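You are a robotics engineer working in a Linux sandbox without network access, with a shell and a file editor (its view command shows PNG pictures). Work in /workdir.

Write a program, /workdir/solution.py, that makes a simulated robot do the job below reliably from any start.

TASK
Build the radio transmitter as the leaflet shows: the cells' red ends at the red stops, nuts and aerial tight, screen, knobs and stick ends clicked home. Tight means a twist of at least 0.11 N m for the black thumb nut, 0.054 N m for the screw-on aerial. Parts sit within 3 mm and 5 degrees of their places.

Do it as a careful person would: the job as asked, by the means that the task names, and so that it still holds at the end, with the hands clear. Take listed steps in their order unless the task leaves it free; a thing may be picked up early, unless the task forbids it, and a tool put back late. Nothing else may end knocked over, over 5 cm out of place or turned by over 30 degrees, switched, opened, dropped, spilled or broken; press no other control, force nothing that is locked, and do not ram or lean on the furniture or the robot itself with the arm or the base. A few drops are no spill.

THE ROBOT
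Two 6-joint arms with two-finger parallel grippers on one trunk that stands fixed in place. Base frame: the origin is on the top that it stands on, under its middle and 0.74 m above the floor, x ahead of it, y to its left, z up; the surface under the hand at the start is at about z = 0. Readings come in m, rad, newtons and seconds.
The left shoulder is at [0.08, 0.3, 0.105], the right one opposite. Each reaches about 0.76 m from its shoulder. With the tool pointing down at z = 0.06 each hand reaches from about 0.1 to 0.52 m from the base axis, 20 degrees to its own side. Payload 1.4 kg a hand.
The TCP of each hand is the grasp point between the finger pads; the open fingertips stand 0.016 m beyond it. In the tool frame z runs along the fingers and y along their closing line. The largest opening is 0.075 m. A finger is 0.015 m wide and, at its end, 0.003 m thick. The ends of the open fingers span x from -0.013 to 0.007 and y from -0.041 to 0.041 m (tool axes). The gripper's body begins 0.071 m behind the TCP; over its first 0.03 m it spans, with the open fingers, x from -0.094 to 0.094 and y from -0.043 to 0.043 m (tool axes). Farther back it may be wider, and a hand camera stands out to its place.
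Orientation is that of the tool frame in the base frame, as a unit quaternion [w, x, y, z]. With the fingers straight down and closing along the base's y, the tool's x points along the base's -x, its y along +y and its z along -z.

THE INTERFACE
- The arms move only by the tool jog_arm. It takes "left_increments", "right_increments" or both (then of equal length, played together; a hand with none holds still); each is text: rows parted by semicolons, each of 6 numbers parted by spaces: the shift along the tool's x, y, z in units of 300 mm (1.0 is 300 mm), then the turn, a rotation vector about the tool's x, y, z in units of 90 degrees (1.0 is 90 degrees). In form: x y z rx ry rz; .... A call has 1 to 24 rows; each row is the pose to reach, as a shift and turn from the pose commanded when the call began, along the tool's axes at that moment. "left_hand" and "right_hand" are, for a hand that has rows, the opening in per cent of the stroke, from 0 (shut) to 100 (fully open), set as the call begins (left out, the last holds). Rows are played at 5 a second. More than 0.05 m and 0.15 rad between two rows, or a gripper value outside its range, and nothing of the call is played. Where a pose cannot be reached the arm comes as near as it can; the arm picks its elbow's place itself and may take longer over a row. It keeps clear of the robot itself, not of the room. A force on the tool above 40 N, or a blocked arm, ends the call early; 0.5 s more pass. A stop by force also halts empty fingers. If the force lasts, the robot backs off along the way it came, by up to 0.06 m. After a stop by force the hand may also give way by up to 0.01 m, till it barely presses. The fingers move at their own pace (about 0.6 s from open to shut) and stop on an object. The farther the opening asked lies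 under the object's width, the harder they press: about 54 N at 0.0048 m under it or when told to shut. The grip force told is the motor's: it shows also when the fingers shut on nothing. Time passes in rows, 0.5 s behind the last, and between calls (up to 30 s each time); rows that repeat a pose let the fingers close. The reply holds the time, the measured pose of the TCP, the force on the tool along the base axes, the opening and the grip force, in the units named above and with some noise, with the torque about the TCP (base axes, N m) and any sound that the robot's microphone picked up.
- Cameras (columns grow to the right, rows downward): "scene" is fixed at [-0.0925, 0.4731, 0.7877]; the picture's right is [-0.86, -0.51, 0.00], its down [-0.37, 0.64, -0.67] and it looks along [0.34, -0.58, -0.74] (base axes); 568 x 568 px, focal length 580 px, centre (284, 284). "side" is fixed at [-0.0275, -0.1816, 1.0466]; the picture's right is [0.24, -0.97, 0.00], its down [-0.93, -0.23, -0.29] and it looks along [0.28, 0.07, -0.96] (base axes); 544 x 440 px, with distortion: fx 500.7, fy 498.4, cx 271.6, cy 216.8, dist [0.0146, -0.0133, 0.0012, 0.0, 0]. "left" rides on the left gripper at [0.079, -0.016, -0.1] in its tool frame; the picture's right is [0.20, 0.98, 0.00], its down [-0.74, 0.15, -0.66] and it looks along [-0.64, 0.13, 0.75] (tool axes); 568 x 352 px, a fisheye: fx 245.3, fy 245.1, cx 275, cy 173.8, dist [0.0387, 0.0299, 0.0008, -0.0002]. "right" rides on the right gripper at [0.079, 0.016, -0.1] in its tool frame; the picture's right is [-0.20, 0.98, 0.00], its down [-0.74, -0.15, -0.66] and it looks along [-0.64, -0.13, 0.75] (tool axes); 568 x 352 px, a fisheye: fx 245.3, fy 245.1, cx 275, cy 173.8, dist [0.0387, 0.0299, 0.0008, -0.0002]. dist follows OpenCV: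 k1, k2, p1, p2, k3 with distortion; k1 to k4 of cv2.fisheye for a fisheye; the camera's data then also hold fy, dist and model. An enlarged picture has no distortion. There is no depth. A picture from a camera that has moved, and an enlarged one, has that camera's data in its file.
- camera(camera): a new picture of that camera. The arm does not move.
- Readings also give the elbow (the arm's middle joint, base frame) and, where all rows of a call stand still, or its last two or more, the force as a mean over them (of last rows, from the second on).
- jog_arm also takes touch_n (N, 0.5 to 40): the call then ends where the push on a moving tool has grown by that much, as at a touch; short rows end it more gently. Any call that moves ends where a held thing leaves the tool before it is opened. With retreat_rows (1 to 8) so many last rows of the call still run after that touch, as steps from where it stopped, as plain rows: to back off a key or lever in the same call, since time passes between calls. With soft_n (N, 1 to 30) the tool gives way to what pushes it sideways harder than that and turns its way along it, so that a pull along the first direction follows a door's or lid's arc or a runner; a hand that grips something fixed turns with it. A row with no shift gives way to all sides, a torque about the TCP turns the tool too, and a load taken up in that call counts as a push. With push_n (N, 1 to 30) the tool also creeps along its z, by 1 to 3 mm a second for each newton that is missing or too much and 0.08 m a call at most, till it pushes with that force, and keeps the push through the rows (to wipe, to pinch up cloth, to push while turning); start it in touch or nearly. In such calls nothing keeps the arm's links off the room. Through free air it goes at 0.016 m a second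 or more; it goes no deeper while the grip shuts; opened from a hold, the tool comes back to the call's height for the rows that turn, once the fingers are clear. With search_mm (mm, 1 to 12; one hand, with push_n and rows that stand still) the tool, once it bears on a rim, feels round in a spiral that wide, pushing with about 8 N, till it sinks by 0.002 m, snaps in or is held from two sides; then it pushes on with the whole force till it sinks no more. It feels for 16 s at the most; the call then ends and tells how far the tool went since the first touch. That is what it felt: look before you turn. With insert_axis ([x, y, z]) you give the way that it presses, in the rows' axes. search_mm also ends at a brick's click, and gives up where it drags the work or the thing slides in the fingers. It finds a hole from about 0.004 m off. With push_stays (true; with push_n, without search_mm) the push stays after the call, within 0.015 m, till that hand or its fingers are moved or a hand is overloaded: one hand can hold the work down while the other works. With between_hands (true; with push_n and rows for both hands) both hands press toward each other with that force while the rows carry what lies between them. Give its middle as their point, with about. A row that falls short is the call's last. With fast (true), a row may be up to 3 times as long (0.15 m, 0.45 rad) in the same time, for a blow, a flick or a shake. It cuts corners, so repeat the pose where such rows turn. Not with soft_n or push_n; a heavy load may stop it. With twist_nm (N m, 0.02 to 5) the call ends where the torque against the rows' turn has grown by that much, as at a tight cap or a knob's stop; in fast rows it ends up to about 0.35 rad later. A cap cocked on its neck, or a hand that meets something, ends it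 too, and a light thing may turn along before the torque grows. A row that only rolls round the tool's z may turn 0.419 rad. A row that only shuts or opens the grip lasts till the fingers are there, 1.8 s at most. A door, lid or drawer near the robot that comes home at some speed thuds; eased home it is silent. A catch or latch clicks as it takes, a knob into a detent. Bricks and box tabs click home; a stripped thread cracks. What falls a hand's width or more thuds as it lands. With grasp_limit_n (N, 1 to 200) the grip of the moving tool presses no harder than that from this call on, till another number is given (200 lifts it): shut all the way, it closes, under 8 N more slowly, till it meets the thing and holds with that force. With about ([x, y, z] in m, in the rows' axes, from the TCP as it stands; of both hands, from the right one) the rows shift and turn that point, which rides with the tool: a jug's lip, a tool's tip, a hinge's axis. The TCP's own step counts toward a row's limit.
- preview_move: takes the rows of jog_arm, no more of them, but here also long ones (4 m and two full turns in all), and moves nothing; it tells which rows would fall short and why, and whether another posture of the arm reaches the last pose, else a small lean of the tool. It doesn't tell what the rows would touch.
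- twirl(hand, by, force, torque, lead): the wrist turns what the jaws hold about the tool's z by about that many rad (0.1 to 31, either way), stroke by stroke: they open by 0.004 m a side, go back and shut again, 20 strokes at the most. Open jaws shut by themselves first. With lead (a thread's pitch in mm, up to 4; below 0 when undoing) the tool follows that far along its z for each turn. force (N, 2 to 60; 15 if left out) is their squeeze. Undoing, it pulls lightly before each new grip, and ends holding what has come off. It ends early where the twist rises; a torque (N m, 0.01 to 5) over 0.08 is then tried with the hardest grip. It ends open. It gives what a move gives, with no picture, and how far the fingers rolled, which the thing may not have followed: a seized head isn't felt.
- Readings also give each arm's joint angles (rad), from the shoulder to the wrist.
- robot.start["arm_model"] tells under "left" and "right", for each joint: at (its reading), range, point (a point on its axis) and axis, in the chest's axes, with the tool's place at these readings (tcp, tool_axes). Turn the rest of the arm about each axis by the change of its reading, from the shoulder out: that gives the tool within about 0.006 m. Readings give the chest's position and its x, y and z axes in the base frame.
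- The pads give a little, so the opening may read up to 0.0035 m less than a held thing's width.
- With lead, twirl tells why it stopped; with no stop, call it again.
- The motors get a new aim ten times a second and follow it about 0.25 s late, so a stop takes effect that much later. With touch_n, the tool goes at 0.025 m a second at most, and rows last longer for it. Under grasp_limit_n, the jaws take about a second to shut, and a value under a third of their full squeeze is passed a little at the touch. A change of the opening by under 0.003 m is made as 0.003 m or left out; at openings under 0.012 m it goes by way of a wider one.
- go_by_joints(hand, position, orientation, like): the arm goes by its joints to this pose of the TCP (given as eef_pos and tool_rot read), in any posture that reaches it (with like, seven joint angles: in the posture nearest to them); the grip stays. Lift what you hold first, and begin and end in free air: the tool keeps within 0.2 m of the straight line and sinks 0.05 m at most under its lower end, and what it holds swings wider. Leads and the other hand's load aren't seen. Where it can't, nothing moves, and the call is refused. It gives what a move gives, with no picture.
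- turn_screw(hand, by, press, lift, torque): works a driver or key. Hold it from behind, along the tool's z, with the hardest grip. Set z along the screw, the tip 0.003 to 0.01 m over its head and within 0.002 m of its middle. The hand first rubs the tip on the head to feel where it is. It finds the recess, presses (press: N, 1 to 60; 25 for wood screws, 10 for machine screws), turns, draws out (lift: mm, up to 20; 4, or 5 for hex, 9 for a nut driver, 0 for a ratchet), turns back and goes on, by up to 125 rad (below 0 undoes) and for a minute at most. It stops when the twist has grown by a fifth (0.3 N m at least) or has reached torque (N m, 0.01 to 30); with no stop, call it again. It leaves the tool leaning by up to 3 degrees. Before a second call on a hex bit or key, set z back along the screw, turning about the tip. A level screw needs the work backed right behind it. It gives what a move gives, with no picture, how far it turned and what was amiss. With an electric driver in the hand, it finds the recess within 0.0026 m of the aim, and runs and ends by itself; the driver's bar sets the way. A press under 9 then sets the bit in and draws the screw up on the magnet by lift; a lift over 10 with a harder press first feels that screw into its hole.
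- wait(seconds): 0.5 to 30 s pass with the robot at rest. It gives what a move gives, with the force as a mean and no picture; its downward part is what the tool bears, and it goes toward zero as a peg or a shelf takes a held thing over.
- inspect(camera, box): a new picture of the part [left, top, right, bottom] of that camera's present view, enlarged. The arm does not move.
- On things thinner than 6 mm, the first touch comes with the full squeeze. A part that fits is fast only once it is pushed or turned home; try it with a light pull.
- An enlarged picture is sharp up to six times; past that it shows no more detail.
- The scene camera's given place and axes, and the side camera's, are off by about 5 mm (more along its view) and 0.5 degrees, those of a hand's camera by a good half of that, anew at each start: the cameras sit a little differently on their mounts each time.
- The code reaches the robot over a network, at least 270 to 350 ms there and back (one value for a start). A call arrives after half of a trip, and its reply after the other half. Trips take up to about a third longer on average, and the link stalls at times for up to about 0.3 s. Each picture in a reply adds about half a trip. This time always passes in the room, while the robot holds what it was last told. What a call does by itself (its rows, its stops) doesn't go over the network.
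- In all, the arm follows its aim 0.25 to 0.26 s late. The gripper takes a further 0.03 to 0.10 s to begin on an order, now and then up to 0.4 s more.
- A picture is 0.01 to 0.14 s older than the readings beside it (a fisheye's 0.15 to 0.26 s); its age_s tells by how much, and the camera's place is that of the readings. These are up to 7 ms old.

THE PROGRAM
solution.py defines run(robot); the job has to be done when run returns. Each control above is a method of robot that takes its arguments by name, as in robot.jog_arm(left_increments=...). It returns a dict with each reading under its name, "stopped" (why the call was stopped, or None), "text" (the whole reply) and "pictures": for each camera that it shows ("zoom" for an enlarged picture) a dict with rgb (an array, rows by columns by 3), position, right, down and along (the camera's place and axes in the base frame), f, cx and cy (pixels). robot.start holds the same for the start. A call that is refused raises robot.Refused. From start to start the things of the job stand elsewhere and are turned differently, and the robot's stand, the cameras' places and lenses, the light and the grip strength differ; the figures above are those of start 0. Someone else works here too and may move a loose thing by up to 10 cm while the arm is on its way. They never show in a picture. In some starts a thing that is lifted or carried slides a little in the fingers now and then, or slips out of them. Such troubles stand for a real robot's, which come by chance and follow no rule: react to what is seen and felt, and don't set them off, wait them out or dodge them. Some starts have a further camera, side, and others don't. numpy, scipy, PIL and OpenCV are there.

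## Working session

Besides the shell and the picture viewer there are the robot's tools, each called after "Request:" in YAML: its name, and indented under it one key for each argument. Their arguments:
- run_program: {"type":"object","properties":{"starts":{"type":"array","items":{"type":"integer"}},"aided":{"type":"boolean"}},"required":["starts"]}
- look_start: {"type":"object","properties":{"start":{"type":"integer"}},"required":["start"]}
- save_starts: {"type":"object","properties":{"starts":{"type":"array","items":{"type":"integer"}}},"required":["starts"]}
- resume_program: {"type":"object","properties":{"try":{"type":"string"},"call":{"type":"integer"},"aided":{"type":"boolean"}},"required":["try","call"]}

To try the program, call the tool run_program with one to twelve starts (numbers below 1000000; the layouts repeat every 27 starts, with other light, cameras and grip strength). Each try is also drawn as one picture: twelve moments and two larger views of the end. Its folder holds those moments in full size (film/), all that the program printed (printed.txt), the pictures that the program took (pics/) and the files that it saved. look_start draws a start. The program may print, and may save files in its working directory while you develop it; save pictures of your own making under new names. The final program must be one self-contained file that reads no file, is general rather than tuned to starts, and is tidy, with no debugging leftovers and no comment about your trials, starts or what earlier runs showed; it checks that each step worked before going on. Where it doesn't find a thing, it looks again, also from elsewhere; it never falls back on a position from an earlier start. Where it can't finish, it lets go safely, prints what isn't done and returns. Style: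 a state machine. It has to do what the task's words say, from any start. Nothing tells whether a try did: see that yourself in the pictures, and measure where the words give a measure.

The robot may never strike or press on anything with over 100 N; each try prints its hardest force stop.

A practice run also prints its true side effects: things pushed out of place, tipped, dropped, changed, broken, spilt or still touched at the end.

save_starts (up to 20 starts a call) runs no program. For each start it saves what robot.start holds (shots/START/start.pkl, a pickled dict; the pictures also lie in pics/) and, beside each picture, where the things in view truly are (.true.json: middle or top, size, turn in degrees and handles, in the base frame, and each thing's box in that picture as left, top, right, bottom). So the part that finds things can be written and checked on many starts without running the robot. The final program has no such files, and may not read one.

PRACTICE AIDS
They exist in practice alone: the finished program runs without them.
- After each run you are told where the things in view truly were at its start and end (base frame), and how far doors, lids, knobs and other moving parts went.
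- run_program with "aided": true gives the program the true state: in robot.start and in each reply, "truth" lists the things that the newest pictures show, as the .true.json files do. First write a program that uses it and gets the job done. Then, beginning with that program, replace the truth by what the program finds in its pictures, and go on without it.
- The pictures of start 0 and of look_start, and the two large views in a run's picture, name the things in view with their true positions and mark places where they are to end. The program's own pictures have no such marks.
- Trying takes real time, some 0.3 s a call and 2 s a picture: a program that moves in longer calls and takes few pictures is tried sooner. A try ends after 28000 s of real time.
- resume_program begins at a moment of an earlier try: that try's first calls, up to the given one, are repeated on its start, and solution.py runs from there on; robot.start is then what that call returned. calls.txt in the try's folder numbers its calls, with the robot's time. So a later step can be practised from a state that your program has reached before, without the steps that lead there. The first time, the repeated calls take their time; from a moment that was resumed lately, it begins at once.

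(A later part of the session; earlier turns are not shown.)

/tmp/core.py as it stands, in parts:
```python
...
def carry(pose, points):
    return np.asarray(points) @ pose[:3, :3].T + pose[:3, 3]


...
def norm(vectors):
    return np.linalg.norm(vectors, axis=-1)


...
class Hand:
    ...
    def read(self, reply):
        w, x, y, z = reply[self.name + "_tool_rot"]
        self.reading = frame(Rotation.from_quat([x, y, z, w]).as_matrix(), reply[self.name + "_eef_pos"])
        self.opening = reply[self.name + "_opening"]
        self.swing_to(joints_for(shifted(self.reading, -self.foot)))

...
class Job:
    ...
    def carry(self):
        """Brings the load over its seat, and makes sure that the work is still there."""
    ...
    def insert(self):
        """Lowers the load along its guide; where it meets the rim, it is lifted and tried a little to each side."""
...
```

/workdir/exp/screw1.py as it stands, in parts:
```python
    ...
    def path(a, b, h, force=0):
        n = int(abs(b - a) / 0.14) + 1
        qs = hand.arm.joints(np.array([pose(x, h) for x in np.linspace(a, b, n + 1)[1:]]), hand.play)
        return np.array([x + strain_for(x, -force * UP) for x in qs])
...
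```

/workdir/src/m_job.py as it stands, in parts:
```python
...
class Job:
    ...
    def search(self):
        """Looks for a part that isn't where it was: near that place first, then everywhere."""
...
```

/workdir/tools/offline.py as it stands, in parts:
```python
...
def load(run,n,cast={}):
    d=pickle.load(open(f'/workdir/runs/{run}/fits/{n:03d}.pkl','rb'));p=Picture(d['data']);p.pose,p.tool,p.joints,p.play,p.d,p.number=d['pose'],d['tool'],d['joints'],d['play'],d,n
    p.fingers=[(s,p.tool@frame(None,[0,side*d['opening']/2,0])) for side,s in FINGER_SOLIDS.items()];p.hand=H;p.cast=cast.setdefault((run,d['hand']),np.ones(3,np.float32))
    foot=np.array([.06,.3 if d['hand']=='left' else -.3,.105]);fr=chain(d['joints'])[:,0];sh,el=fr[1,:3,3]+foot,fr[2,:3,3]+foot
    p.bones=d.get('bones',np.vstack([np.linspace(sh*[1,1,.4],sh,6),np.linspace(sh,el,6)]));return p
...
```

View /workdir/runs/025_start215/film.png

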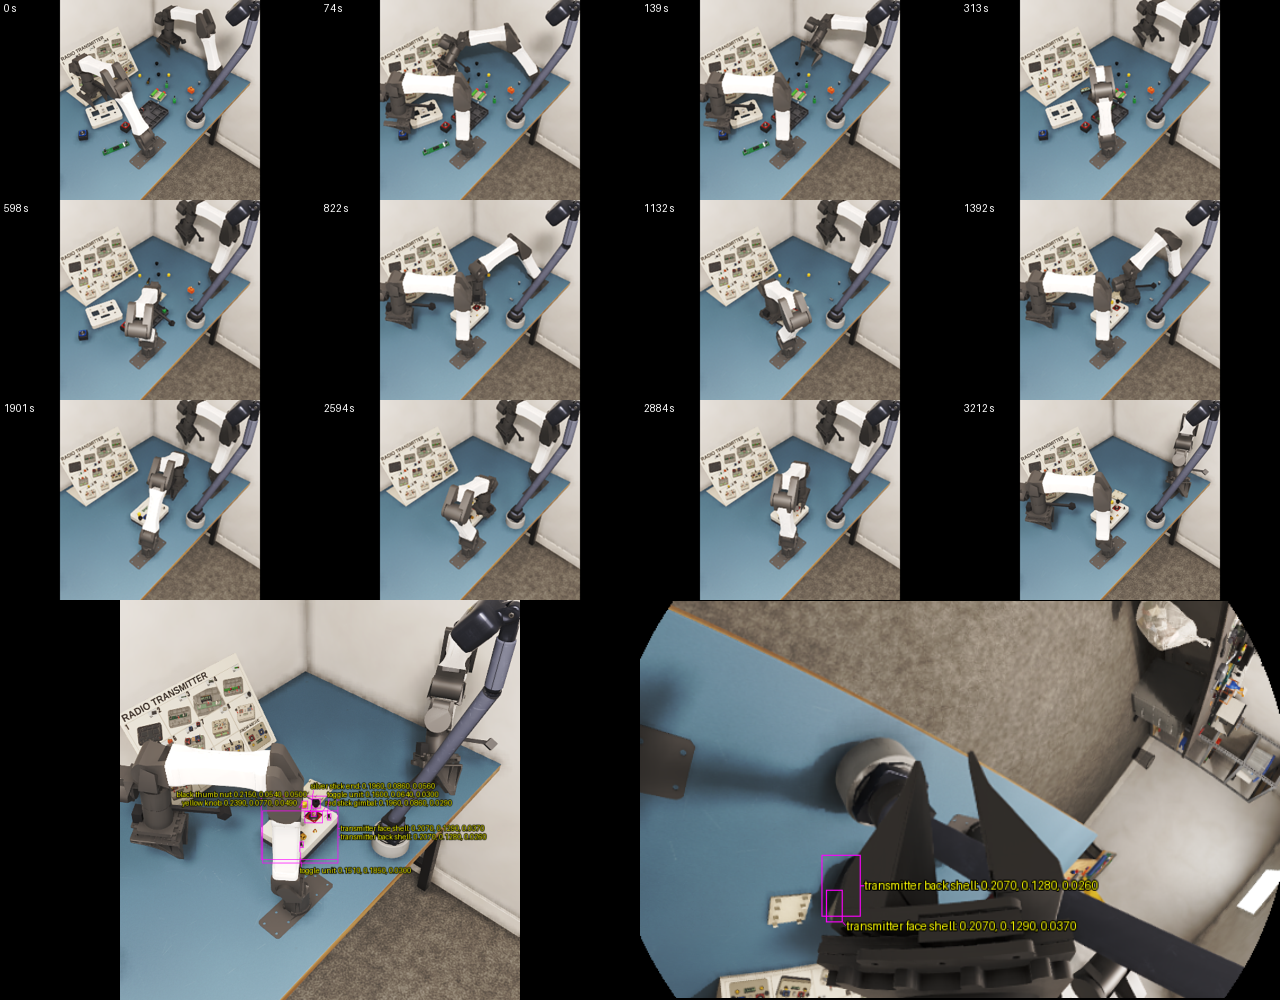

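```bash
cd /workdir; grep -n "class Thing" -A32 src/*.py | cut -d- -f3- | cut -c1-170; awk '$1>=1431' runs/025_start215/log.txt | grep -v 'glide\|travel\|take_aim\|stroke\|ORACLE\|merit\|twist_nm' | cut -c1-170 | head -90
```

```text
src/f_world.py:5:class Thing:
    """A loose thing. doubt is how far, in m, it may be from its pose; spot numbers it for the calibration."""

    def __init__(self, kind, pose, doubt):
        self.kind, self.shape, self.pose, self.doubt, self.spot = kind, kind.shape, pose, doubt, None

    @property
    def middle(self):
        return carry(self.pose, self.shape.middle)

    @property
    def rested(self):
        """Its pose as the table or the tray gives it, free of the small errors of a sighting."""
        if self.kind is CELL and self.middle[2] > 11 * MM or carry(self.pose, self.shape.corners)[:, 2].min() > 3 * MM:
            return self.pose
        pose, rest = max(itertools.product(self.kind.spins(self.pose), self.kind.stances),
                         key=lambda pair: pair[0][2, :3] @ pair[1][2, :3])
        tilt = np.cross(pose[:3, :3] @ rest[2, :3], UP)
        return shifted(self.kind.resting(rot(tilt) @ pose[:3, :3]), self.middle * [1, 1, 0])

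    def put(self, pose, doubt):
        self.pose, self.doubt, self.spot = pose, doubt, None


def disc(radius):
    steps = np.arange(-int(radius), int(radius) + 1)
    return (np.hypot(*np.meshgrid(steps, steps)) <= radius).astype(np.uint8)


class Relief:
    """The heights over the table in cells of 1 mm, and widened copies of them for bulkier parts of the arms."""

    CORNER, CELLS, TALL = np.array([-0.4, -1.0]), (1240, 1900), 1.0
1431 2350.1  pic 215 locate face shell True 0.633 512 moved [-0.43  0.03  0.52  0.05  0.13 -0.19] z 17.8 tilt 0.84
1431 2350.1    seated? stick end 0.715 [ 0.2  -0.91  6.12 -0.29  1.99  0.06]
1431 2350.1 == choose aerial pat 1.00 real 3478 cpu 92 mem 359
1431 2350.1 plan aerial [ 0.4  -0.07  0.01] 2 0.7s [('right', 90, '', 11, 25, 0.61, array([ 0.39, -0.05,  0.01])), ('right', 90, '', 11, 25, 0.18, array([ 0.33, -0.12,  0
1431 2350.1 == approach aerial pat 0.97 real 3478 cpu 93 mem 359
1437 2361.5  pic 216 locate aerial True 0.725 355 moved [-0.52 -0.4  -0.25  0.67  0.64 -0.07] z 8.5 tilt 93.43
1437 2361.5 == grasp aerial pat 0.97 real 3489 cpu 93 mem 359
1442 2370.0    jog_arm right {'right_hand': 0.0} F [1.1, 0.4, -0.3] T 0.03 op 0.009 52.0  
1444 2371.7  pic 217 load aerial True 0.604 off [-6.02 -0.47  0.84  0.03 -1.37  0.15] SLID
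1444 2371.7 == set_down aerial pat 0.97 real 3500 cpu 94 mem 359
1446 2377.0  pic 218 load aerial True 0.614 off [-0.02  0.02  0.08 -0.01  0.2  -0.17] 
1453 2387.6  pic 219 locate aerial True 0.756 357 moved [  -3.61   -1.5     0.29 -126.92 -125.83  -10.77] z 8.9 tilt 93.89
1453 2387.6 == choose aerial pat 0.97 real 3518 cpu 95 mem 359
1453 2387.6 plan aerial [ 0.3  -0.15  0.01] 2 0.6s [('right', 45, '', 11, 25, 0.42, array([ 0.32, -0.13,  0.01])), ('right', 45, '', 11, 25, 0.46, array([ 0.17, -0.02,  0
1453 2387.6 == approach aerial pat 0.95 real 3518 cpu 95 mem 359
1458 2394.1  pic 220 locate aerial True 0.713 354 moved [-1.3  -1.21  2.39 -0.73 -0.75 -0.59] z 11.3 tilt 93.92
1458 2394.1 == grasp aerial pat 0.95 real 3524 cpu 95 mem 359
1464 2403.9    jog_arm right {'right_hand': 0.0} F [0.0, 0.2, 0.8] T 0.0 op 0.009 51.8  
1466 2405.6  pic 221 load aerial True 0.515 off [ 1.74  0.37 -1.09 -0.1  -0.42 -0.05] SLID
1466 2405.6 == set_down aerial pat 0.95 real 3535 cpu 96 mem 359
1468 2412.5  pic 222 load aerial True 0.48 off [ 0.   -0.16 -0.03  0.14 -0.02  0.1 ] 
1474 2421.7  pic 223 locate aerial True 0.565 219 moved [ 3.16  2.8   0.65 -0.06  0.03  0.33] z 0.6 tilt 0.07
1474 2421.7 == choose aerial pat 0.95 real 3550 cpu 97 mem 359
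1474 2421.7 plan aerial [ 0.18 -0.02  0.03] 2 0.0s [('left', 0, '', 15, 29, 0.01, array([ 0.18, -0.02,  0.  ])), ('left', 0, '', 15, 29, 0.01, array([0.15, 0.13, 0.04]))]
1474 2421.7 == approach aerial pat 0.92 real 3550 cpu 97 mem 359
1480 2432.7  pic 224 locate aerial True 0.608 355 moved [ 2.    1.21 -0.6   0.04 -0.03  0.88] z 0.1 tilt 0.01
1480 2432.7 == grasp aerial pat 0.92 real 3559 cpu 97 mem 359
1484 2440.1    jog_arm left {'left_hand': 0.0} F [0.4, 0.4, 0.6] T 0.03 op 0.015 52.2  
1486 2441.8  pic 225 load aerial True 0.525 off [ 0.41 -0.02 -0.17  0.51 -0.17 -0.03] 
1486 2441.8 == carry aerial pat 0.92 real 3567 cpu 98 mem 359
1488 2445.7  pic 226 load aerial True 0.618 off [-0.21  0.23  1.42  0.33  1.25 -0.05] 
1488 2445.7  pic 226 locate face shell True 0.592 460 moved [ 0.94 -0.69  0.2  -0.04  0.   -0.  ] z 18.0 tilt 0.82
1488 2445.7    guide module 0.621 46 [ 0.    0.58 -0.01 -0.03  0.   -0.  ]
1488 2445.7 == align aerial pat 0.92 real 3573 cpu 98 mem 359
1491 2449.1  pic 227 load aerial True 0.631 off [-0.18  0.31  1.44  0.24  1.31 -0.05] 
1491 2449.1  pic 227 locate face shell True 0.56 387 moved [ 0.01 -0.24 -0.07 -0.02  0.08 -0.02] z 17.9 tilt 0.74
1491 2449.1    guide module 0.0 1 [0. 0. 0. 0. 0. 0.]
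1494 2453.2 == insert aerial pat 0.92 real 3583 cpu 99 mem 359
1497 2458.0    press 2.5 [-0.22  0.13  6.87 -0.11 -0.12  0.02]
1498 2458.0  pic 228 load aerial True 0.644 off [-0.19  0.37  1.39  0.08  1.21 -0.04] 
1498 2458.0  pic 228 locate face shell True 0.55 364 moved [-0.21 -0.28 -0.04 -0.05  0.05  0.04] z 17.9 tilt 0.67
1498 2458.0    guide module 0.0 0 [0. 0. 0. 0. 0. 0.]
1504 2467.1    press 2.5 [-1.25  0.7   6.93 -0.37 -0.2  -0.08]
1510 2475.1    press 2.5 [ 1.08 -1.12  6.81 -0.17 -0.03 -0.03]
1516 2482.9    press 2.5 [ 0.72  0.07  6.97  0.03 -0.16  0.09]
1522 2490.7    press 2.5 [-1.63 -1.13  6.84  0.07 -0.22  0.08]
1528 2498.7    press 2.5 [-2.14  1.4   7.14  0.17 -0.   -0.  ]
1534 2506.6    press 2.5 [ 0.86 -2.07  7.05 -0.   -0.01  0.06]
1534 2506.6 == retry aerial pat 0.92 real 3689 cpu 99 mem 359 h 7.1
1536 2509.6 == carry aerial pat 0.86 real 3695 cpu 99 mem 359
1538 2511.3  pic 229 load aerial True 0.617 off [-0.2   0.28  1.39  0.24  1.23 -0.04] 
1538 2511.3  pic 229 locate face shell True 0.674 447 moved [ 0.44  0.42  0.16 -0.09  0.05  0.02] z 18.0 tilt 0.60
1538 2511.3    guide module 0.653 48 [-0.31  0.15 -0.01 -0.01 -0.01 -0.  ]
1538 2511.3 == align aerial pat 0.86 real 3700 cpu 100 mem 359
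1540 2513.5  pic 230 load aerial True 0.63 off [-0.18  0.33  1.12  0.03  0.82 -0.02] 
1540 2513.5  pic 230 locate face shell True 0.577 374 moved [-0.46 -0.39 -0.04 -0.08  0.01 -0.02] z 18.0 tilt 0.58
1540 2513.5    guide module 0.0 0 [0. 0. 0. 0. 0. 0.]
1544 2518.8 == insert aerial pat 0.86 real 3712 cpu 100 mem 359
1546 2522.2    press 2.5 [-0.39 -0.25  6.82 -0.05 -0.09  0.04]
1547 2522.2  pic 231 load aerial True 0.624 off [-0.16  0.38  1.22 -0.01  0.98 -0.04] 
1547 2522.2  pic 231 locate face shell True 0.581 364 moved [-0.04  0.14 -0.14 -0.05  0.07  0.07] z 17.8 tilt 0.51
1547 2522.2    guide module 0.0 0 [0. 0. 0. 0. 0. 0.]
1551 2528.9    press 2.5 [-0.39  1.23  7.13  0.26 -0.18 -0.09]
1557 2536.8    press 2.5 [-0.18  0.23  7.16  0.1  -0.22 -0.04]
1563 2544.5    press 2.5 [ 1.44 -0.14  6.76 -0.28 -0.1   0.08]
1568 2551.4    press 2.5 [-0.88 -0.92  7.07 -0.4  -0.2   0.15]
1572 2557.0    press 2.5 [-1.55  1.77  6.67 -0.25 -0.15  0.08]
1572 2557.0 == start_thread aerial pat 0.86 real 3800 cpu 101 mem 359 h 6.7
1572 2557.0 == run_down aerial pat 0.86 real 3800 cpu 101 mem 359
1640 2878.7 == choose aerial pat 0.56 real 4424 cpu 102 mem 359
1640 2878.7 plan aerial [0.15 0.13 0.07] 2 0.0s [('left', 0, '', 15, 29, 0.3, array([0.15, 0.13, 0.05])), ('left', 0, '', 15, 29, 0.01, array([0.15, 0.13, 0.04]))]
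1640 2878.7 == approach aerial pat 0.54 real 4424 cpu 102 mem 359
1645 2884.0  pic 232 locate aerial True 0.42 245 moved [ 29.95 -25.16   0.22  -0.01   0.03  -0.8 ] z 47.0 tilt 0.68
1645 2884.0 == search aerial pat 0.54 real 4431 cpu 102 mem 359
1649 2891.4 sweep [233, 234] wall -0.47
1649 2891.4 find aerial 2 0.0s
1660 2906.9 sweep [235, 236, 237, 238, 239] wall -0.47
1660 2906.9 find aerial 5 0.0s
1731 3048.4 sweep [240, 241, 242, 243, 244, 245, 246, 247, 248, 249, 250, 251, 252, 253, 254, 255, 256, 257, 258, 259, 260, 261, 262, 263, 264, 265, 266, 267, 268, 269, 2
1731 3048.4 find aerial 33 0.7s 0.52 [0.631, 0.286] z-0.1
1803 3203.2 sweep [273, 274, 275, 276, 277, 278, 279, 280, 281, 282, 283, 284, 285, 286, 287, 288, 289, 290, 291, 292, 293, 294, 295, 296, 297, 298, 299, 300, 301, 302, 3
1803 3203.2 find aerial 35 0.5s 0.55 [0.579, 0.277] z-0.1
1806 3208.8 == withdraw aerial pat 1.00 real 4785 cpu 126 mem 359
1807 3212.1 end real 4788 cpu 127
```

```bash
cd /workdir; cat tools/mo.py; python tools/mo.py 025_start215 148 150 226 228 231 232
```

```text
"""mo.py run n n n ... : montage of overlays"""
import sys,cv2,numpy as np
ims=[]
for a in sys.argv[2:]:
    run=sys.argv[1]
    if ':' in a: run,a=a.split(':')
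    im=cv2.imread(f'/workdir/runs/{run}/fits/{int(a):03d}.jpg');cv2.putText(im,a,(4,16),0,.6,(0,255,255),2);ims.append(im)
c=3 if len(ims)!=4 else 2
while len(ims)%c and len(ims)>c: ims.append(0*ims[0])
cv2.imwrite('/workdir/view/m.jpg',np.vstack([np.hstack(ims[i:i+c]) for i in range(0,len(ims),c)]),[1,88])
```

View /workdir/view/m.jpg

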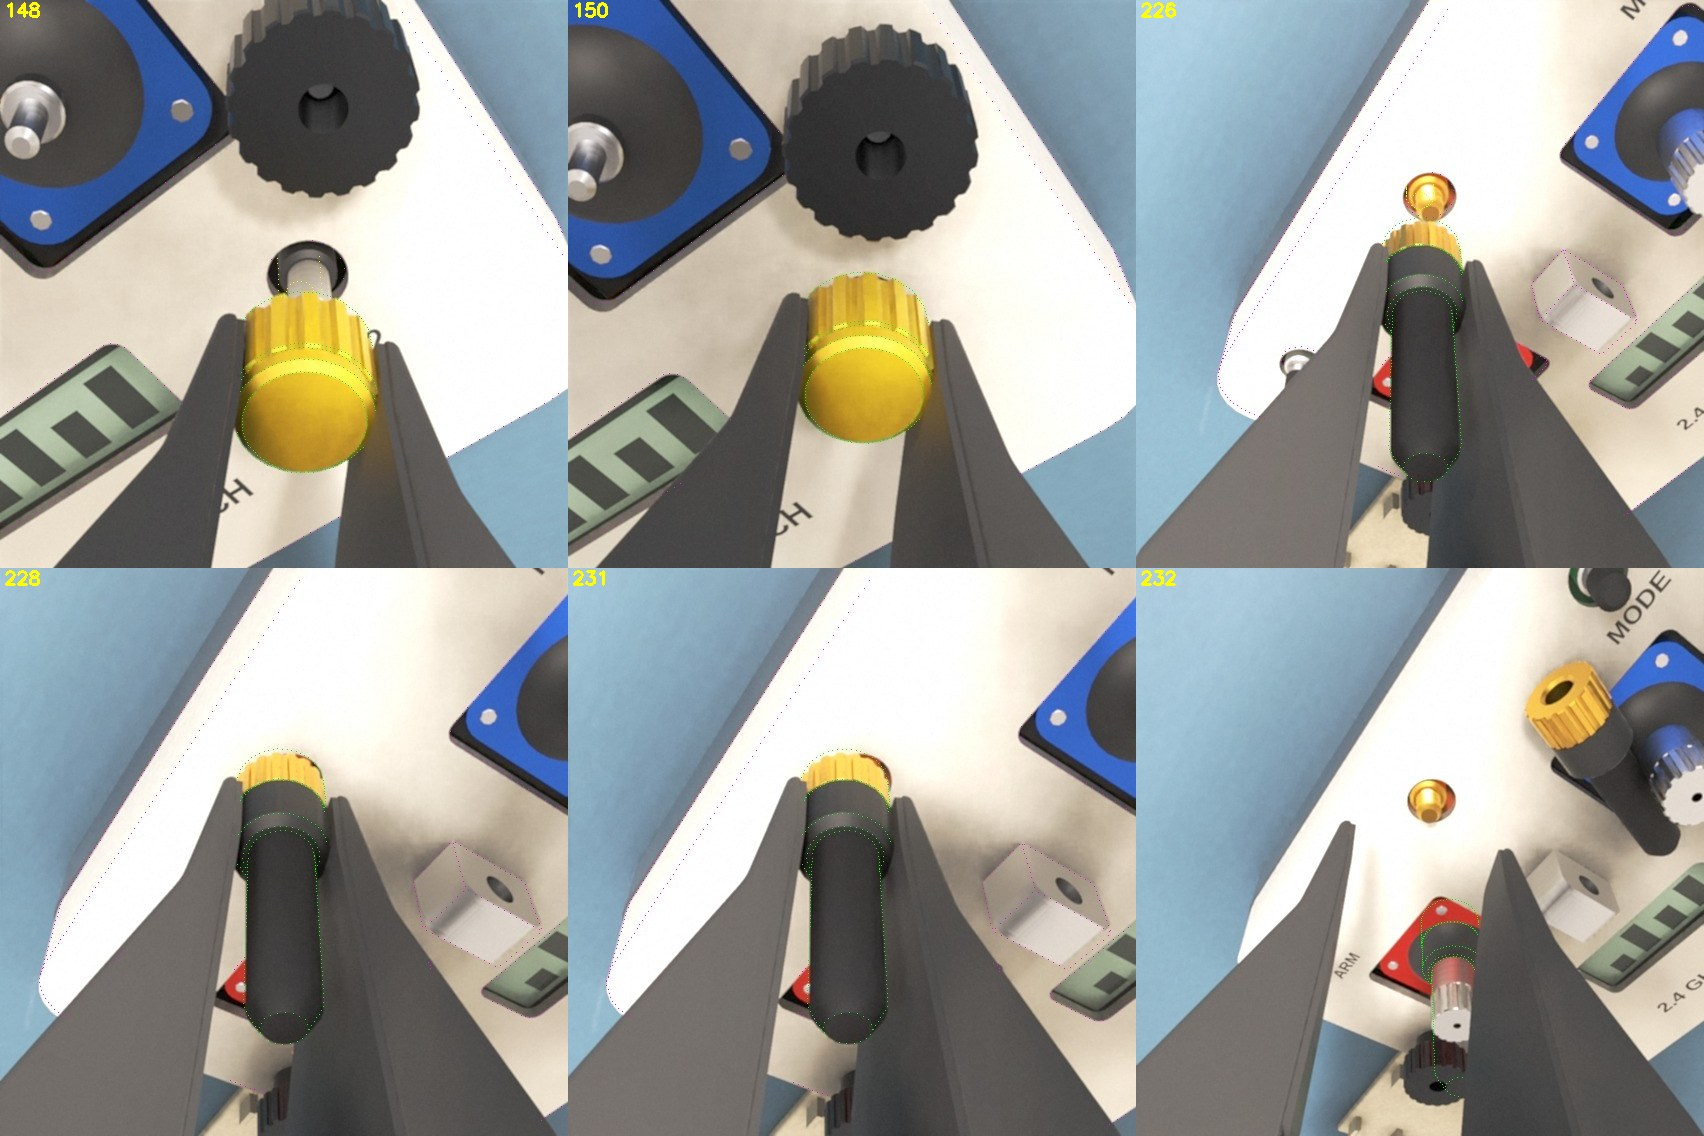

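```bash
cd /workdir; grep ' trim ' runs/02[45]_start*/log.txt | sed 's/runs.//; s/.log.txt: */ /' | cut -c1-110 | awk '{$2="";$3="";print}' ; awk '$1<=75' runs/025_start215/log.txt | grep 'locate' | cut -c1-150; cat src/e_arm.py | sed -n 75,210p
```

```text
024_start162   trim left 0.946 [-2.11 2.39 -2.25 0.08 0.1 -0.09]
024_start162   trim right 0.892 [ 0.7 0.72 -1.29 -0.05 0.06 -0.06]
024_start163   trim left 0.944 [-0.85 -5.05 0.66 0.2 0.1 -0.04]
024_start163   trim right 0.864 [-2.23 0.13 0.15 -0.09 0.08 0.07]
024_start167   trim left 0.934 [ 2.79 3.88 -2.95 0.13 0.11 -0.15]
024_start167   trim right 0.918 [-0.36 1.77 2.22 -0.13 0.08 0.01]
024_start168   trim left 0.932 [ 5.07 0.08 -2.42 0.29 0.17 -0.13]
024_start168   trim right 0.889 [ 0.69 -0.46 -2.83 0.11 0.11 -0.16]
024_start169   trim left 0.938 [ 0.25 -2.67 -2.32 0.32 0.05 -0.24]
024_start169   trim right 0.84 [ 1.81 2.02 2.64 -0.1 -0.02 -0.11]
024_start173   trim left 0.938 [ 1.83 2.2 -1.41 0.24 0.17 -0.11]
024_start173   trim right 0.875 [-3.89 -1.69 4.23 0.02 0.02 -0.1 ]
024_start174   trim left 0.941 [ 2.9 -1.92 2.11 0.28 0.21 -0.14]
024_start174   trim right 0.882 [-1.79 0.42 -0.95 -0.15 0. -0.16]
024_start176   trim left 0.885 [-2.39 -0.04 -0.66 0.04 0.18 -0.07]
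024_start176   trim right 0.94 [ 0.61 -0.37 0.34 0.07 0.13 -0.19]
024_start178   trim left 0.93 [-5.13 1.25 6.86 0.32 0.22 -0.25]
024_start178   trim right 0.891 [-2.49 1.9 2.57 -0.31 -0.09 0.26]
024_start181   trim left 0.93 [ 2.53 -0.94 1.63 0.09 -0.02 -0.09]
024_start181   trim right 0.945 [ 3.55 -0.76 -4.37 -0.24 0.04 0.16]
025_start189   trim left 0.946 [ 0.62 0.29 -2.3 0.57 0.15 -0.39]
025_start189   trim right 0.853 [ 1.68 -0.95 0.84 -0.14 0.03 0.01]
025_start190   trim left 0.934 [ 6.21 -0.74 -2.24 0.22 0.14 -0.02]
025_start190   trim right 0.831 [ 1.71 -1.11 -2.72 -0.01 -0.01 -0.19]
025_start206   trim left 0.87 [ 0.46 0.14 4.92 0.33 0.18 -0.21]
025_start206   trim right 0.9 [-2.25 -0.41 1.25 -0.12 -0.04 0.13]
025_start207   trim left 0.94 [-4.22 0.64 3.9 0.26 -0.02 -0.23]
025_start207   trim right 0.89 [-0.82 2.22 0.89 -0.17 0.1 -0.16]
025_start208   trim left 0.925 [ 0.11 -0.55 -0.48 0.16 0. -0.06]
025_start208   trim right 0.947 [ 6.76 0.92 -4.59 -0.22 0.21 0.19]
025_start209   trim left 0.932 [ 1.79 0.01 -4.16 -0. 0.07 -0.04]
025_start209   trim right 0.936 [-0.68 0.41 0.93 -0.14 0.04 -0.01]
025_start210   trim left 0.911 [-1.15 3.81 3.43 0.21 0.24 -0.09]
025_start210   trim right 0.932 [-3.79 -2.31 5.42 0.08 -0.02 -0.13]
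025_start211   trim left 0.901 [ 1.53 -2.17 -1.02 0.17 0.16 -0.1 ]
025_start211   trim right 0.917 [-0.35 -0. -1.87 0.03 0.03 -0.09]
025_start212   trim left 0.916 [ 0.11 0.86 0.78 0.27 -0.12 -0.14]
025_start212   trim right 0.952 [-0.14 -0.2 -3.67 0.01 0.14 -0.01]
025_start213   trim left 0.924 [ 1.05 1.21 -2.65 0.16 0.13 -0.12]
025_start213   trim right 0.943 [ 2.64 3.29 -3. -0.05 -0.01 0.09]
025_start214   trim left 0.915 [ 3.22 -3.68 -1.25 0.49 0.11 -0.36]
025_start214   trim right 0.903 [-2.8 2.54 2.94 -0.03 -0.06 -0.08]
025_start215   trim left 0.909 [-2.08 -1.05 1.89 0.12 0.1 -0.05]
025_start215   trim right 0.918 [-0.42 1.71 -0.38 -0.12 -0.05 0.08]
  11   15.7  pic 2 locate face shell True 0.768 700 moved [ 0.11  2.25  0.26  0.11 -0.1   1.46] z 0.3 tilt 0.15
  14   25.7  pic 3 locate face shell True 0.834 700 moved [-15.83  -4.59  -0.     0.09   0.04  -1.85] z -0.0 tilt 0.09
  16   29.0  pic 4 locate face shell True 0.692 700 moved [ 0.78  0.34 -0.35  0.   -0.15  0.11] z -0.3 tilt 0.15
  19   41.7  pic 5 locate face shell True 0.841 700 moved [ 1.68 -2.93 -0.36 -0.13  0.16 -0.42] z -0.4 tilt 0.21
  21   45.2  pic 6 locate face shell True 0.772 700 moved [-1.77  0.68  0.75  0.09 -0.51  0.25] z 0.8 tilt 0.52
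  23   48.8  pic 7 locate face shell True 0.83 700 moved [ 0.6   0.41 -0.4   0.01  0.09 -0.02] z -0.4 tilt 0.09
  25   52.7  pic 8 locate face shell True 0.798 700 moved [ 0.29  0.84 -0.15  0.04  0.09 -0.01] z -0.2 tilt 0.10
  27   57.3  pic 9 locate face shell True 0.688 700 moved [-1.56 -0.66  0.94  0.11 -0.19  0.05] z 0.9 tilt 0.22
  31   67.2  pic 11 locate face shell True 0.935 700 moved [11.81  0.13  0.01  0.08  0.21  0.19] z 0.0 tilt 0.23
  34   76.5  pic 12 locate face shell True 0.951 700 moved [ 3.08  3.87 -0.13  0.05  0.06  0.58] z -0.1 tilt 0.07
  37   86.5  pic 13 locate face shell True 0.937 700 moved [ 0.09  0.09 -0.15  0.03 -0.    0.01] z -0.1 tilt 0.03
  39   90.8  pic 14 locate face shell True 0.907 700 moved [ 0.33  0.12 -0.18  0.03  0.12 -0.02] z -0.2 tilt 0.12
  41   96.4  pic 15 locate face shell True 0.867 700 moved [-0.4  -0.08  0.55  0.08 -0.05  0.04] z 0.5 tilt 0.09
  43   99.1  pic 16 locate face shell True 0.886 700 moved [ 2.44 -1.45 -0.83 -0.03 -0.02 -0.21] z -0.8 tilt 0.04
  46  105.4  pic 17 locate face shell True 0.921 700 moved [ 0.29 -0.02 -0.12  0.03 -0.04  0.06] z -0.1 tilt 0.05
  48  109.3  pic 18 locate face shell True 0.954 700 moved [-0.02  0.39 -0.22 -0.01 -0.03 -0.01] z -0.2 tilt 0.04
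    """How far the motors' aims have to lie past the joints for the tool to press with a force, and with no torque."""
    frames = chain(joints)
    torques = np.cross(joint_axes(frames), frames[6, :, :3, 3] - frames[:6, :, :3, 3]) @ force
    return (torques.T / STIFFNESS).reshape(np.shape(joints))


def in_rows(corners, shift, turn):
    """Joint angles along straight lines through the corners, with no more than that shift and turn of the tool between two."""
    path = []
    for start, end in zip(corners, corners[1:]):
        shares = np.linspace(0, 1, 100)
        poses = chain(start + np.outer(shares, end - start))[6]
        turns = np.linalg.norm(np.diff(poses[:, :3, :3], axis=0), axis=(1, 2)) / 2 ** 0.5
        rows = np.r_[0, np.cumsum(np.maximum(norm(np.diff(poses[:, :3, 3], axis=0)) / shift, turns / turn) + 1e-9)]
        count = int(rows[-1]) + 1
        path += list(start + np.outer(np.interp(np.arange(1, count + 1) * rows[-1] / count, rows, shares), end - start))
    return path


class Arm:
    """Turns the motors' readings into true poses and back.

    The errors are the joints' offsets, their sag under weight, the shift and tilt of the arm's foot,
    and the shift and turn of the camera about the fingertips.
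    """

    USUAL = np.r_[np.zeros(6), np.array([0, 0.06, -0.08, 0.55, 0.85, 0.1]) * DEG, 0, 0, -3 * MM, 0, -0.9 * DEG, np.zeros(6)]
    SPREAD = np.r_[np.array([0.6, 0.8, 1.5, 2.5, 2.0, 2.0, 0.01, 0.06, 0.15, 0.3, 0.4, 0.15]) * DEG,
                   np.array([10, 3, 2]) * MM, [0.4 * DEG] * 2, [0.25 * MM] * 3, [0.3 * DEG] * 3]

    def __init__(self, foot, mount):
        self.foot, self.mount, self.errors = np.array(foot), mount, self.USUAL.copy()

    def stand(self):
        return frame(rot([*self.errors[15:17], 0]), self.foot + self.errors[12:15])

    def camera(self):
        """The camera's pose in the tool frame."""
        tips = frame(None, [0, 0, FINGERTIP])
        return nudged(tips, self.errors[17:]) @ inverse(tips) @ self.mount

    def give(self, joints, play=0.0):
        """How far the links stand from where the motors are."""
        give = self.errors[:6] + self.errors[6:12] * weight_torques(chain(joints))
        give[:, 0] += play
        return give

    def links(self, joints, play=0.0):
        return self.stand() @ chain(joints + self.give(joints, play))

    def joints(self, poses, play=0.0):
        """The motors' angles that bring the tool to true poses."""
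        links = joints_for(inverse(self.stand()) @ poses)
        return links - self.give(links - self.give(links), play).reshape(links.shape)

    def room(self, joints):
        """How far, in rad, the motors and the links are from a stop."""
        return np.minimum(joint_room(joints), joint_room(joints + self.errors[:6]))

    def rates(self, joints, frames, points):
        """How points that the camera carries along shift and turn with each error."""
        count, tool = len(points), frames[6]
        tips = tool[:, :3, 3] + FINGERTIP * tool[:, :3, 2]
        outer, own = np.tile(np.eye(3)[:, None], (1, count, 1)), tool[:, :3, :3].transpose(2, 0, 1)

        def turning(axes, pivots):
            return np.concatenate([np.cross(axes, points - pivots), axes], 2)

        def shifting(axes):
            return np.concatenate([axes, 0 * axes], 2)

        by_joints = turning(joint_axes(frames), frames[:6, :, :3, 3])
        return np.concatenate([by_joints, by_joints * weight_torques(chain(joints)).T[..., None], shifting(outer),
                               turning(outer[:2], self.foot), shifting(own), turning(own, tips)]).transpose(1, 2, 0)


class Calibration:
    """Finds the arms' errors from sightings of things that stand upright on the table."""

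    def __init__(self, arms):
        self.arms, self.sightings, self.spots = arms, {arm: [] for arm in arms}, []
        self.doubt = np.diag(np.tile(Arm.SPREAD, len(arms)) ** 2)

    def new_spot(self, pose):
        self.spots.append([pose[0, 3], pose[1, 3], heading(pose[:3, 0])])
        return len(self.spots) - 1

    def pose_of(self, spot):
        x, y, yaw = self.spots[spot]
        return frame(rot_z(yaw), [x, y, 0])

    def add(self, arm, joints, play, spot, seen, doubt):
        """Notes a thing's pose and its covariance, both in the camera's frame."""
        self.sightings[arm].append((joints, play, spot, seen, doubt))

    def errors_of(self, arm):
        first = len(Arm.SPREAD) * self.arms.index(arm)
        return np.arange(first, first + len(Arm.SPREAD))

    def doubt_at(self, arm, joints, point):
        """The covariance of a pose at that point, as the arm's camera would report it."""
        rates = arm.rates(joints, arm.links(joints), point[None])[0]
        return rates @ self.doubt[np.ix_(*[self.errors_of(arm)] * 2)] @ rates.T

    def solve(self, rounds=2):
        shared = len(Arm.SPREAD) * len(self.arms)
        for _ in range(rounds):
            prior = np.r_[np.tile(Arm.SPREAD, len(self.arms)) ** -2, np.ones(3 * len(self.spots))]
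            normal, pull = np.diag(prior), np.zeros(len(prior))
            for arm in self.arms:
                own = self.errors_of(arm)
                pull[own] = (Arm.USUAL - arm.errors) * prior[own]
                for spot, rates, weight, miss in self.misses(arm):
                    columns = np.r_[own, shared + 3 * spot + np.arange(3)]
                    rates = np.c_[rates, -np.eye(6)[:, [0, 1, 5]]]
                    weighted = rates.T @ weight / (1 + miss @ weight @ miss / 25)
                    normal[np.ix_(columns, columns)] += weighted @ rates
                    pull[columns] += weighted @ miss
            doubt = np.linalg.inv(normal)
            step, self.doubt = doubt @ pull, doubt[:shared, :shared]
            for arm in self.arms:
                arm.errors = arm.errors + step[self.errors_of(arm)]
            self.spots = list(np.reshape(self.spots, (-1, 3)) + step[shared:].reshape(-1, 3))

    def misses(self, arm):
        if not self.sightings[arm]:
            return []
        joints, play, spots, seen, doubts = map(np.array, zip(*self.sightings[arm]))
        frames = arm.links(joints, play)
        cameras = frames[6] @ arm.camera()
        poses, standing = cameras @ seen, np.array(self.spots)[spots]
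        turns = Rotation.from_rotvec(standing[:, 2:] * UP) * Rotation.from_matrix(poses[:, :3, :3]).inv()
        misses = np.c_[standing * [1, 1, 0] - poses[:, :3, 3], turns.as_rotvec()]
        axes = np.array([both_axes(camera) for camera in cameras])
        weights = np.linalg.inv(axes @ doubts @ axes.transpose(0, 2, 1))
        return zip(spots, arm.rates(joints, frames, poses[:, :3, 3]), weights, misses)
```

```bash
cd /workdir; sed -n 250,272p src/c_parts.py; python - <<'E'
import glob,re
for kind in ('thumb nut','knob','stick end','aerial','screen'):
  print('##',kind)
  for f in sorted(glob.glob('runs/02[45]_start*/log.txt')):
    L=open(f).read().split('\n'); cur=None; out=[]
    for l in L:
        m=re.search(r'== (\w+) (.*) pat',l)
        if m:
            if cur and len(cur)>1: out.append(' '.join(cur)+'>'+m[1][:4])
            cur=[] if m[1]=='insert' and m[2]==kind else None
        m=re.search(r'press 2.5 \[ *(\S+) +(\S+) +(\S+)',l)
        if m and cur is not None: cur.append('%.1f'%float(m[3]))
    if out: print(f[5:17],' | '.join(out))
E
```

```text
class Step:
    """A part's seat in the back shell's frame, and how high above it the part first meets its guide.

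    on is the step whose part carries that guide, if the shell doesn't; push (N) or twist (N m) makes the part fast;
    short is how far above the seat the fingers have to let it go; bias is how far along the shell's y it is urged at the last.
    """

    def __init__(self, kind, place, rise, on=None, push=0, twist=0, short=0, bias=0, turn=None):
        self.kind, self.seat, self.rise = kind, frame(turn, np.array(place) * MM), rise * MM
        self.on, self.push, self.twist, self.short, self.bias = on, push, twist, short * MM, bias * MM


BOARD_STEP, MODULE_STEP = Step(BOARD, (0, -28, 13.9), 6.5), Step(MODULE, (0, 52, 4.3), 11)
FACE_STEP, FACE_BY_CELLS, RIM = Step(FACE, (0, 0, 18.2), 19, bias=-2.2), np.array([0, -70, 0]) * MM, 18 * MM
GIMBAL_STEPS = [Step(RED_GIMBAL, (-42, 14, 4.3), 9), Step(BLUE_GIMBAL, (42, 14, 4.3), 9)]
STEPS = [BOARD_STEP, Step(SCREEN, (0, -28, 15.9), 8, BOARD_STEP, push=25),
         *(Step(CELL, (x, -55.3, 19.8), 13, short=4, turn=rot_y(90 * DEG)) for x in (-35.5, 35.5)),
         *(Step(TOGGLE, (x, 52, 4.3), 12) for x in (-60, 60)), MODULE_STEP, *GIMBAL_STEPS, FACE_STEP,
         *(Step(NUT, (x, -3, 41), 12, twist=0.2) for x in (-74.5, 74.5)),
         *(Step(KNOB, (x, -28, 41.7), 10, BOARD_STEP, push=25) for x in (-54, 54)),
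         *(Step(STICK_END, (x, 14, 44), 10, gimbal, push=25) for x, gimbal in zip((-42, 42), GIMBAL_STEPS)),
         Step(AERIAL, (0, 52, 41), 7.5, MODULE_STEP, twist=0.12)]
## thumb nut
024_start174 10.9 7.7>star
024_start176 11.8 6.1>star
025_start211 11.5 11.7 11.4 11.7 11.5 11.6 11.5>star | 12.1 12.7 12.4 6.3>star
025_start213 11.3 4.8>star
025_start214 11.6 6.0>star | 11.7 12.1 12.3 12.3 12.0 5.7>star
## knob
024_start167 8.7 8.8 8.0>push
024_start168 10.3 7.4>push | 8.2 1.6>push
024_start169 10.3 11.4 11.1 11.1 11.7 1.9>push
024_start173 8.3 0.9>push
024_start178 10.2 1.2>push
024_start181 9.6 1.5>push
025_start206 8.2 9.5 0.2>push | 7.8 7.6 0.8>push
025_start208 8.2 1.3>push
025_start211 10.1 7.5 1.3>push | 10.4 11.0 10.8 10.7 10.6 1.6>push
025_start214 10.8 1.7>push
025_start215 9.6 10.6 1.2>push | 10.2 10.4 10.4 10.3 10.6 10.3 10.2>retr | 10.4 10.3 10.3 10.2 10.2 10.2 10.0>retr | 10.3 10.3 10.4 10.6 10.3 10.2 10.3>retr | 10.7 10.5 1.3>push
## stick end
024_start169 10.4 1.0>push
024_start173 8.2 9.2 9.4 9.3 1.5>push
025_start189 9.3 1.6>push
025_start214 9.3 9.3 9.7 9.5 2.0>push
025_start215 9.4 10.2 10.2 10.1 10.2 10.1 2.8>push | 9.3 8.7 8.9 8.8 9.1 8.8 7.5>retr | 8.7 8.5 8.8 8.9 8.9 8.8 8.9>retr | 10.2 10.2 10.3 10.0 10.0 10.4 10.4>retr | 10.2 10.4 10.2 10.4 10.4 10.4 10.4>retr | 9.7 9.9 10.0 9.7 9.7 9.8 9.9>retr | 10.0 9.6 9.1 9.7 9.8 9.5 2.3>push
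## aerial
025_start206 6.4 3.3>star
025_start208 6.1 6.2 6.2 6.0>star
025_start210 5.7 6.0 5.9>star
025_start215 6.9 6.9 6.8 7.0 6.8 7.1 7.0>retr | 6.8 7.1 7.2 6.8 7.1 6.7>star
## screen
```

```bash
cd /workdir; cat src/[a-y]_*.py > /tmp/core.py; cat > tools/rel.py <<'E'
"""rel.py run n... : estimated vs true middles of the fitted things"""
import sys,pickle,numpy as np
sys.path.insert(0,'/tmp'); import core as C
np.set_printoptions(precision=1,suppress=True,linewidth=200)
K={k.name:k for k in C.KINDS}
KEY={'knob':'knob','face shell':'face','stick end':'stick end','aerial':'aerial','board':'board','thumb nut':'nut','red gimbal':'red stick','blue gimbal':'blue stick','module':'module','back shell':'back'}
for n in sys.argv[2:]:
    d=pickle.load(open(f'/workdir/runs/{sys.argv[1]}/fits/{int(n):03d}.pkl','rb'))
    out=[]
    for name,pose,score,pp in d['fits']:
        if name not in KEY: continue
        m=C.carry(pose,K[name].shape.middle)
        c=[np.array(t.get('middle',t.get('top'))) for t in (d['truth'] or []) if KEY[name] in t['name']]
        if c:
            t=min(c,key=lambda t:np.linalg.norm(t-m)); out.append(f'{name} {score:.2f} err {(m-t)*1e3} tilt {np.degrees(pose[:2,2])}')
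    away=-d['tool'][:2,0]
    print(n,d['hand'],d['state'][0],'away',away,'|',' | '.join(out))
E
python tools/rel.py 025_start215 138 139 140 141 148 149 150 151 152 153 158 159 160 161 162 163 164
```

```text
Traceback (most recent call last):
  File "/workdir/tools/rel.py", line 15, in <module>
    t=min(c,key=lambda t:np.linalg.norm(t-m)); out.append(f'{name} {score:.2f} err {(m-t)*1e3} tilt {np.degrees(pose[:2,2])}')
  File "/workdir/tools/rel.py", line 15, in <lambda>
    t=min(c,key=lambda t:np.linalg.norm(t-m)); out.append(f'{name} {score:.2f} err {(m-t)*1e3} tilt {np.degrees(pose[:2,2])}')
                                        ~^~
TypeError: unsupported operand type(s) for -: 'NoneType' and 'float'
```

```bash
cd /workdir; python - <<'E'
import pickle
d=pickle.load(open('runs/025_start215/fits/148.pkl','rb'))
print(str(d['truth'][0])[:400]); print([t['name'] for t in d['truth']])
E
```

```text
{'name': 'transmitter back shell', 'centre': [0.208, 0.128, 0.026], 'size': [0.17, 0.14, 0.052], 'yaw': 95.0, 'tilt': 0, 'foot_top_z': [0.0, 0.052]}
['transmitter back shell', 'transmitter face shell', 'main board', 'radio module', 'red stick gimbal', 'toggle unit', 'green round cell', 'blue stick gimbal', 'toggle unit', 'green round cell', 'display screen', 'black thumb nut', 'silver stick end', 'yellow knob', 'black thumb nut', 'silver stick end']
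```

```bash
cd /workdir; sed -i "s/t.get('middle',t.get('top'))/t['centre']/" tools/rel.py; python tools/rel.py 025_start215 138 139 140 141 148 149 150 151 152 153 158 159 160 161 162 163 164 2>&1 | cut -c1-220;  python - <<'E'
import pickle
for n in (148,150,160,163,164):
  d=pickle.load(open(f'runs/025_start215/fits/{n}.pkl','rb'))
  print(n,[(t['name'][:6],t['centre'],t['tilt']) for t in d['truth'] if 'knob' in t['name'] or 'shell' in t['name'] or 'board' in t['name']])
E
```

```text
138 left carry away [ 1.  -0.1] | knob 0.73 err [-4.   2.   0.3] tilt [-0.9  0.7] | face shell 0.73 err [-5.3  1.4 -0. ] tilt [-0.8  0.1] | board 0.26 err [-7.9  2.9  0.3] tilt [-0.8  0.1]
139 left align away [ 1.  -0.1] | knob 0.74 err [-4.8  1.3 -0. ] tilt [-1.   0.5] | face shell 0.74 err [-5.8  1.1 -0.4] tilt [-1.  -0.1] | board 0.00 err [-8.4  2.4 -0. ] tilt [-1.  -0.1]
140 left insert away [ 1.  -0.1] | knob 0.73 err [-4.8  1.3 -0.1] tilt [-1.1 -0. ] | face shell 0.76 err [-5.7  1.2 -0.9] tilt [-1.1 -0.2] | board 0.00 err [-8.3  3.5 -0.5] tilt [-1.1 -0.2]
141 left check away [ 1.  -0.1] | face shell 0.72 err [-4.9  1.1 -0.7] tilt [-1.  -0.2] | knob 0.67 err [-4.5  0.6 -0. ] tilt [-0.4  1.2]
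148 left carry away [ 0.7 -0.7] | knob 0.69 err [-15.5 109.   22. ] tilt [-1.5 -0.1] | face shell 0.59 err [-4.8  1.8 -0.8] tilt [-1.1 -0.1] | board 0.41 err [-7.4  2.1 -0.4] tilt [-1.1 -0. ]
149 left align away [ 0.7 -0.7] | knob 0.70 err [-16.9 110.1  11.1] tilt [-1.1 -0.3] | face shell 0.59 err [-5.   2.  -0.8] tilt [-1.1 -0. ] | board 0.00 err [-7.5  2.3 -0.4] tilt [-1.1 -0. ]
150 left insert away [ 0.7 -0.7] | knob 0.71 err [-16.2 109.7   7.7] tilt [-1.3  0.1] | face shell 0.67 err [-4.9  1.2 -1. ] tilt [-1.1  0. ] | board 0.00 err [-7.4  1.5 -1.6] tilt [-1.1  0. ]
151 left carry away [ 0.7 -0.7] | knob 0.69 err [-18.2 110.2  22.4] tilt [-1.3 -0.4] | face shell 0.62 err [-4.8  1.5 -1. ] tilt [-1.2  0. ] | board 0.00 err [-7.3  2.7 -0.6] tilt [-1.2  0. ]
152 left align away [ 0.7 -0.7] | knob 0.71 err [-15.3 110.   11.7] tilt [-1.1 -0.4] | face shell 0.62 err [-4.3  1.6 -1. ] tilt [-1.2  0.1] | board 0.00 err [-6.8  2.9 -0.6] tilt [-1.2  0.1]
153 left insert away [ 0.7 -0.7] | knob 0.72 err [-15.6 109.6   7.7] tilt [-1.5  0.4] | face shell 0.63 err [-4.6  1.2 -1. ] tilt [-1.3  0.1] | board 0.00 err [-6.1  2.5 -1.6] tilt [-1.3  0.1]
158 left carry away [ 0.9 -0.4] | knob 0.72 err [-17.2 106.8  18.9] tilt [-1.4 -0.1] | face shell 0.73 err [-5.2  2.  -1.1] tilt [-1.4  0. ] | board 0.00 err [-7.7  3.2 -0.6] tilt [-1.4  0. ]
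159 left align away [ 0.9 -0.4] | knob 0.76 err [-17.4 109.   11.5] tilt [-1.9  0.2] | face shell 0.76 err [-4.9  1.9 -1.2] tilt [-1.5 -0.1] | board 0.00 err [-7.4  3.2 -0.6] tilt [-1.5 -0.1]
160 left insert away [ 0.9 -0.4] | knob 0.74 err [-17.8 110.8   7.8] tilt [-1.5  0.1] | face shell 0.77 err [-5.2  1.7 -1.4] tilt [-1.4 -0.1] | board 0.00 err [-6.8  2.  -1.9] tilt [-1.4 -0.1]
161 left carry away [ 0.9 -0.4] | knob 0.73 err [-18.6 110.8  22. ] tilt [-1.  0.] | face shell 0.77 err [-5.   1.5 -1.4] tilt [-1.5 -0.1] | board 0.00 err [-6.5  2.7 -0.8] tilt [-1.5 -0.1]
162 left align away [ 0.9 -0.4] | knob 0.74 err [-17.1 109.9  12.8] tilt [-1.2 -0.2] | face shell 0.77 err [-4.7  1.8 -1.5] tilt [-1.5 -0.2] | board 0.00 err [-6.2  3.  -0.9] tilt [-1.5 -0.2]
163 left insert away [ 0.9 -0.4] | knob 0.73 err [-16.8 110.5   7.7] tilt [-1.5 -0.2] | face shell 0.76 err [-5.   2.  -1.7] tilt [-1.5 -0.2] | board 0.00 err [-6.5  3.2 -2.1] tilt [-1.5 -0.2]
164 left check away [ 0.9 -0.4] | face shell 0.76 err [-4.7  2.1 -1.6] tilt [-1.4 -0.2] | knob 0.61 err [-16.1 109.3   2. ] tilt [ 2.  -0.2]
148 [('transm', [0.208, 0.128, 0.026], 0), ('transm', [0.208, 0.128, 0.037], 0), ('main b', [0.236, 0.131, 0.033], 0), ('yellow', [0.239, 0.077, 0.049], 0)]
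150 [('transm', [0.208, 0.128, 0.026], 0), ('transm', [0.208, 0.128, 0.037], 0), ('main b', [0.236, 0.131, 0.034], 1), ('yellow', [0.239, 0.077, 0.051], 1)]
160 [('transm', [0.208, 0.128, 0.026], 0), ('transm', [0.208, 0.128, 0.037], 0), ('main b', [0.235, 0.131, 0.034], 1), ('yellow', [0.239, 0.077, 0.051], 1)]
163 [('transm', [0.208, 0.128, 0.026], 0), ('transm', [0.208, 0.128, 0.037], 0), ('main b', [0.235, 0.13, 0.034], 1), ('yellow', [0.239, 0.077, 0.051], 1)]
164 [('transm', [0.208, 0.128, 0.026], 0), ('transm', [0.208, 0.128, 0.037], 0), ('main b', [0.236, 0.131, 0.033], 0), ('yellow', [0.24, 0.077, 0.049], 0)]
```

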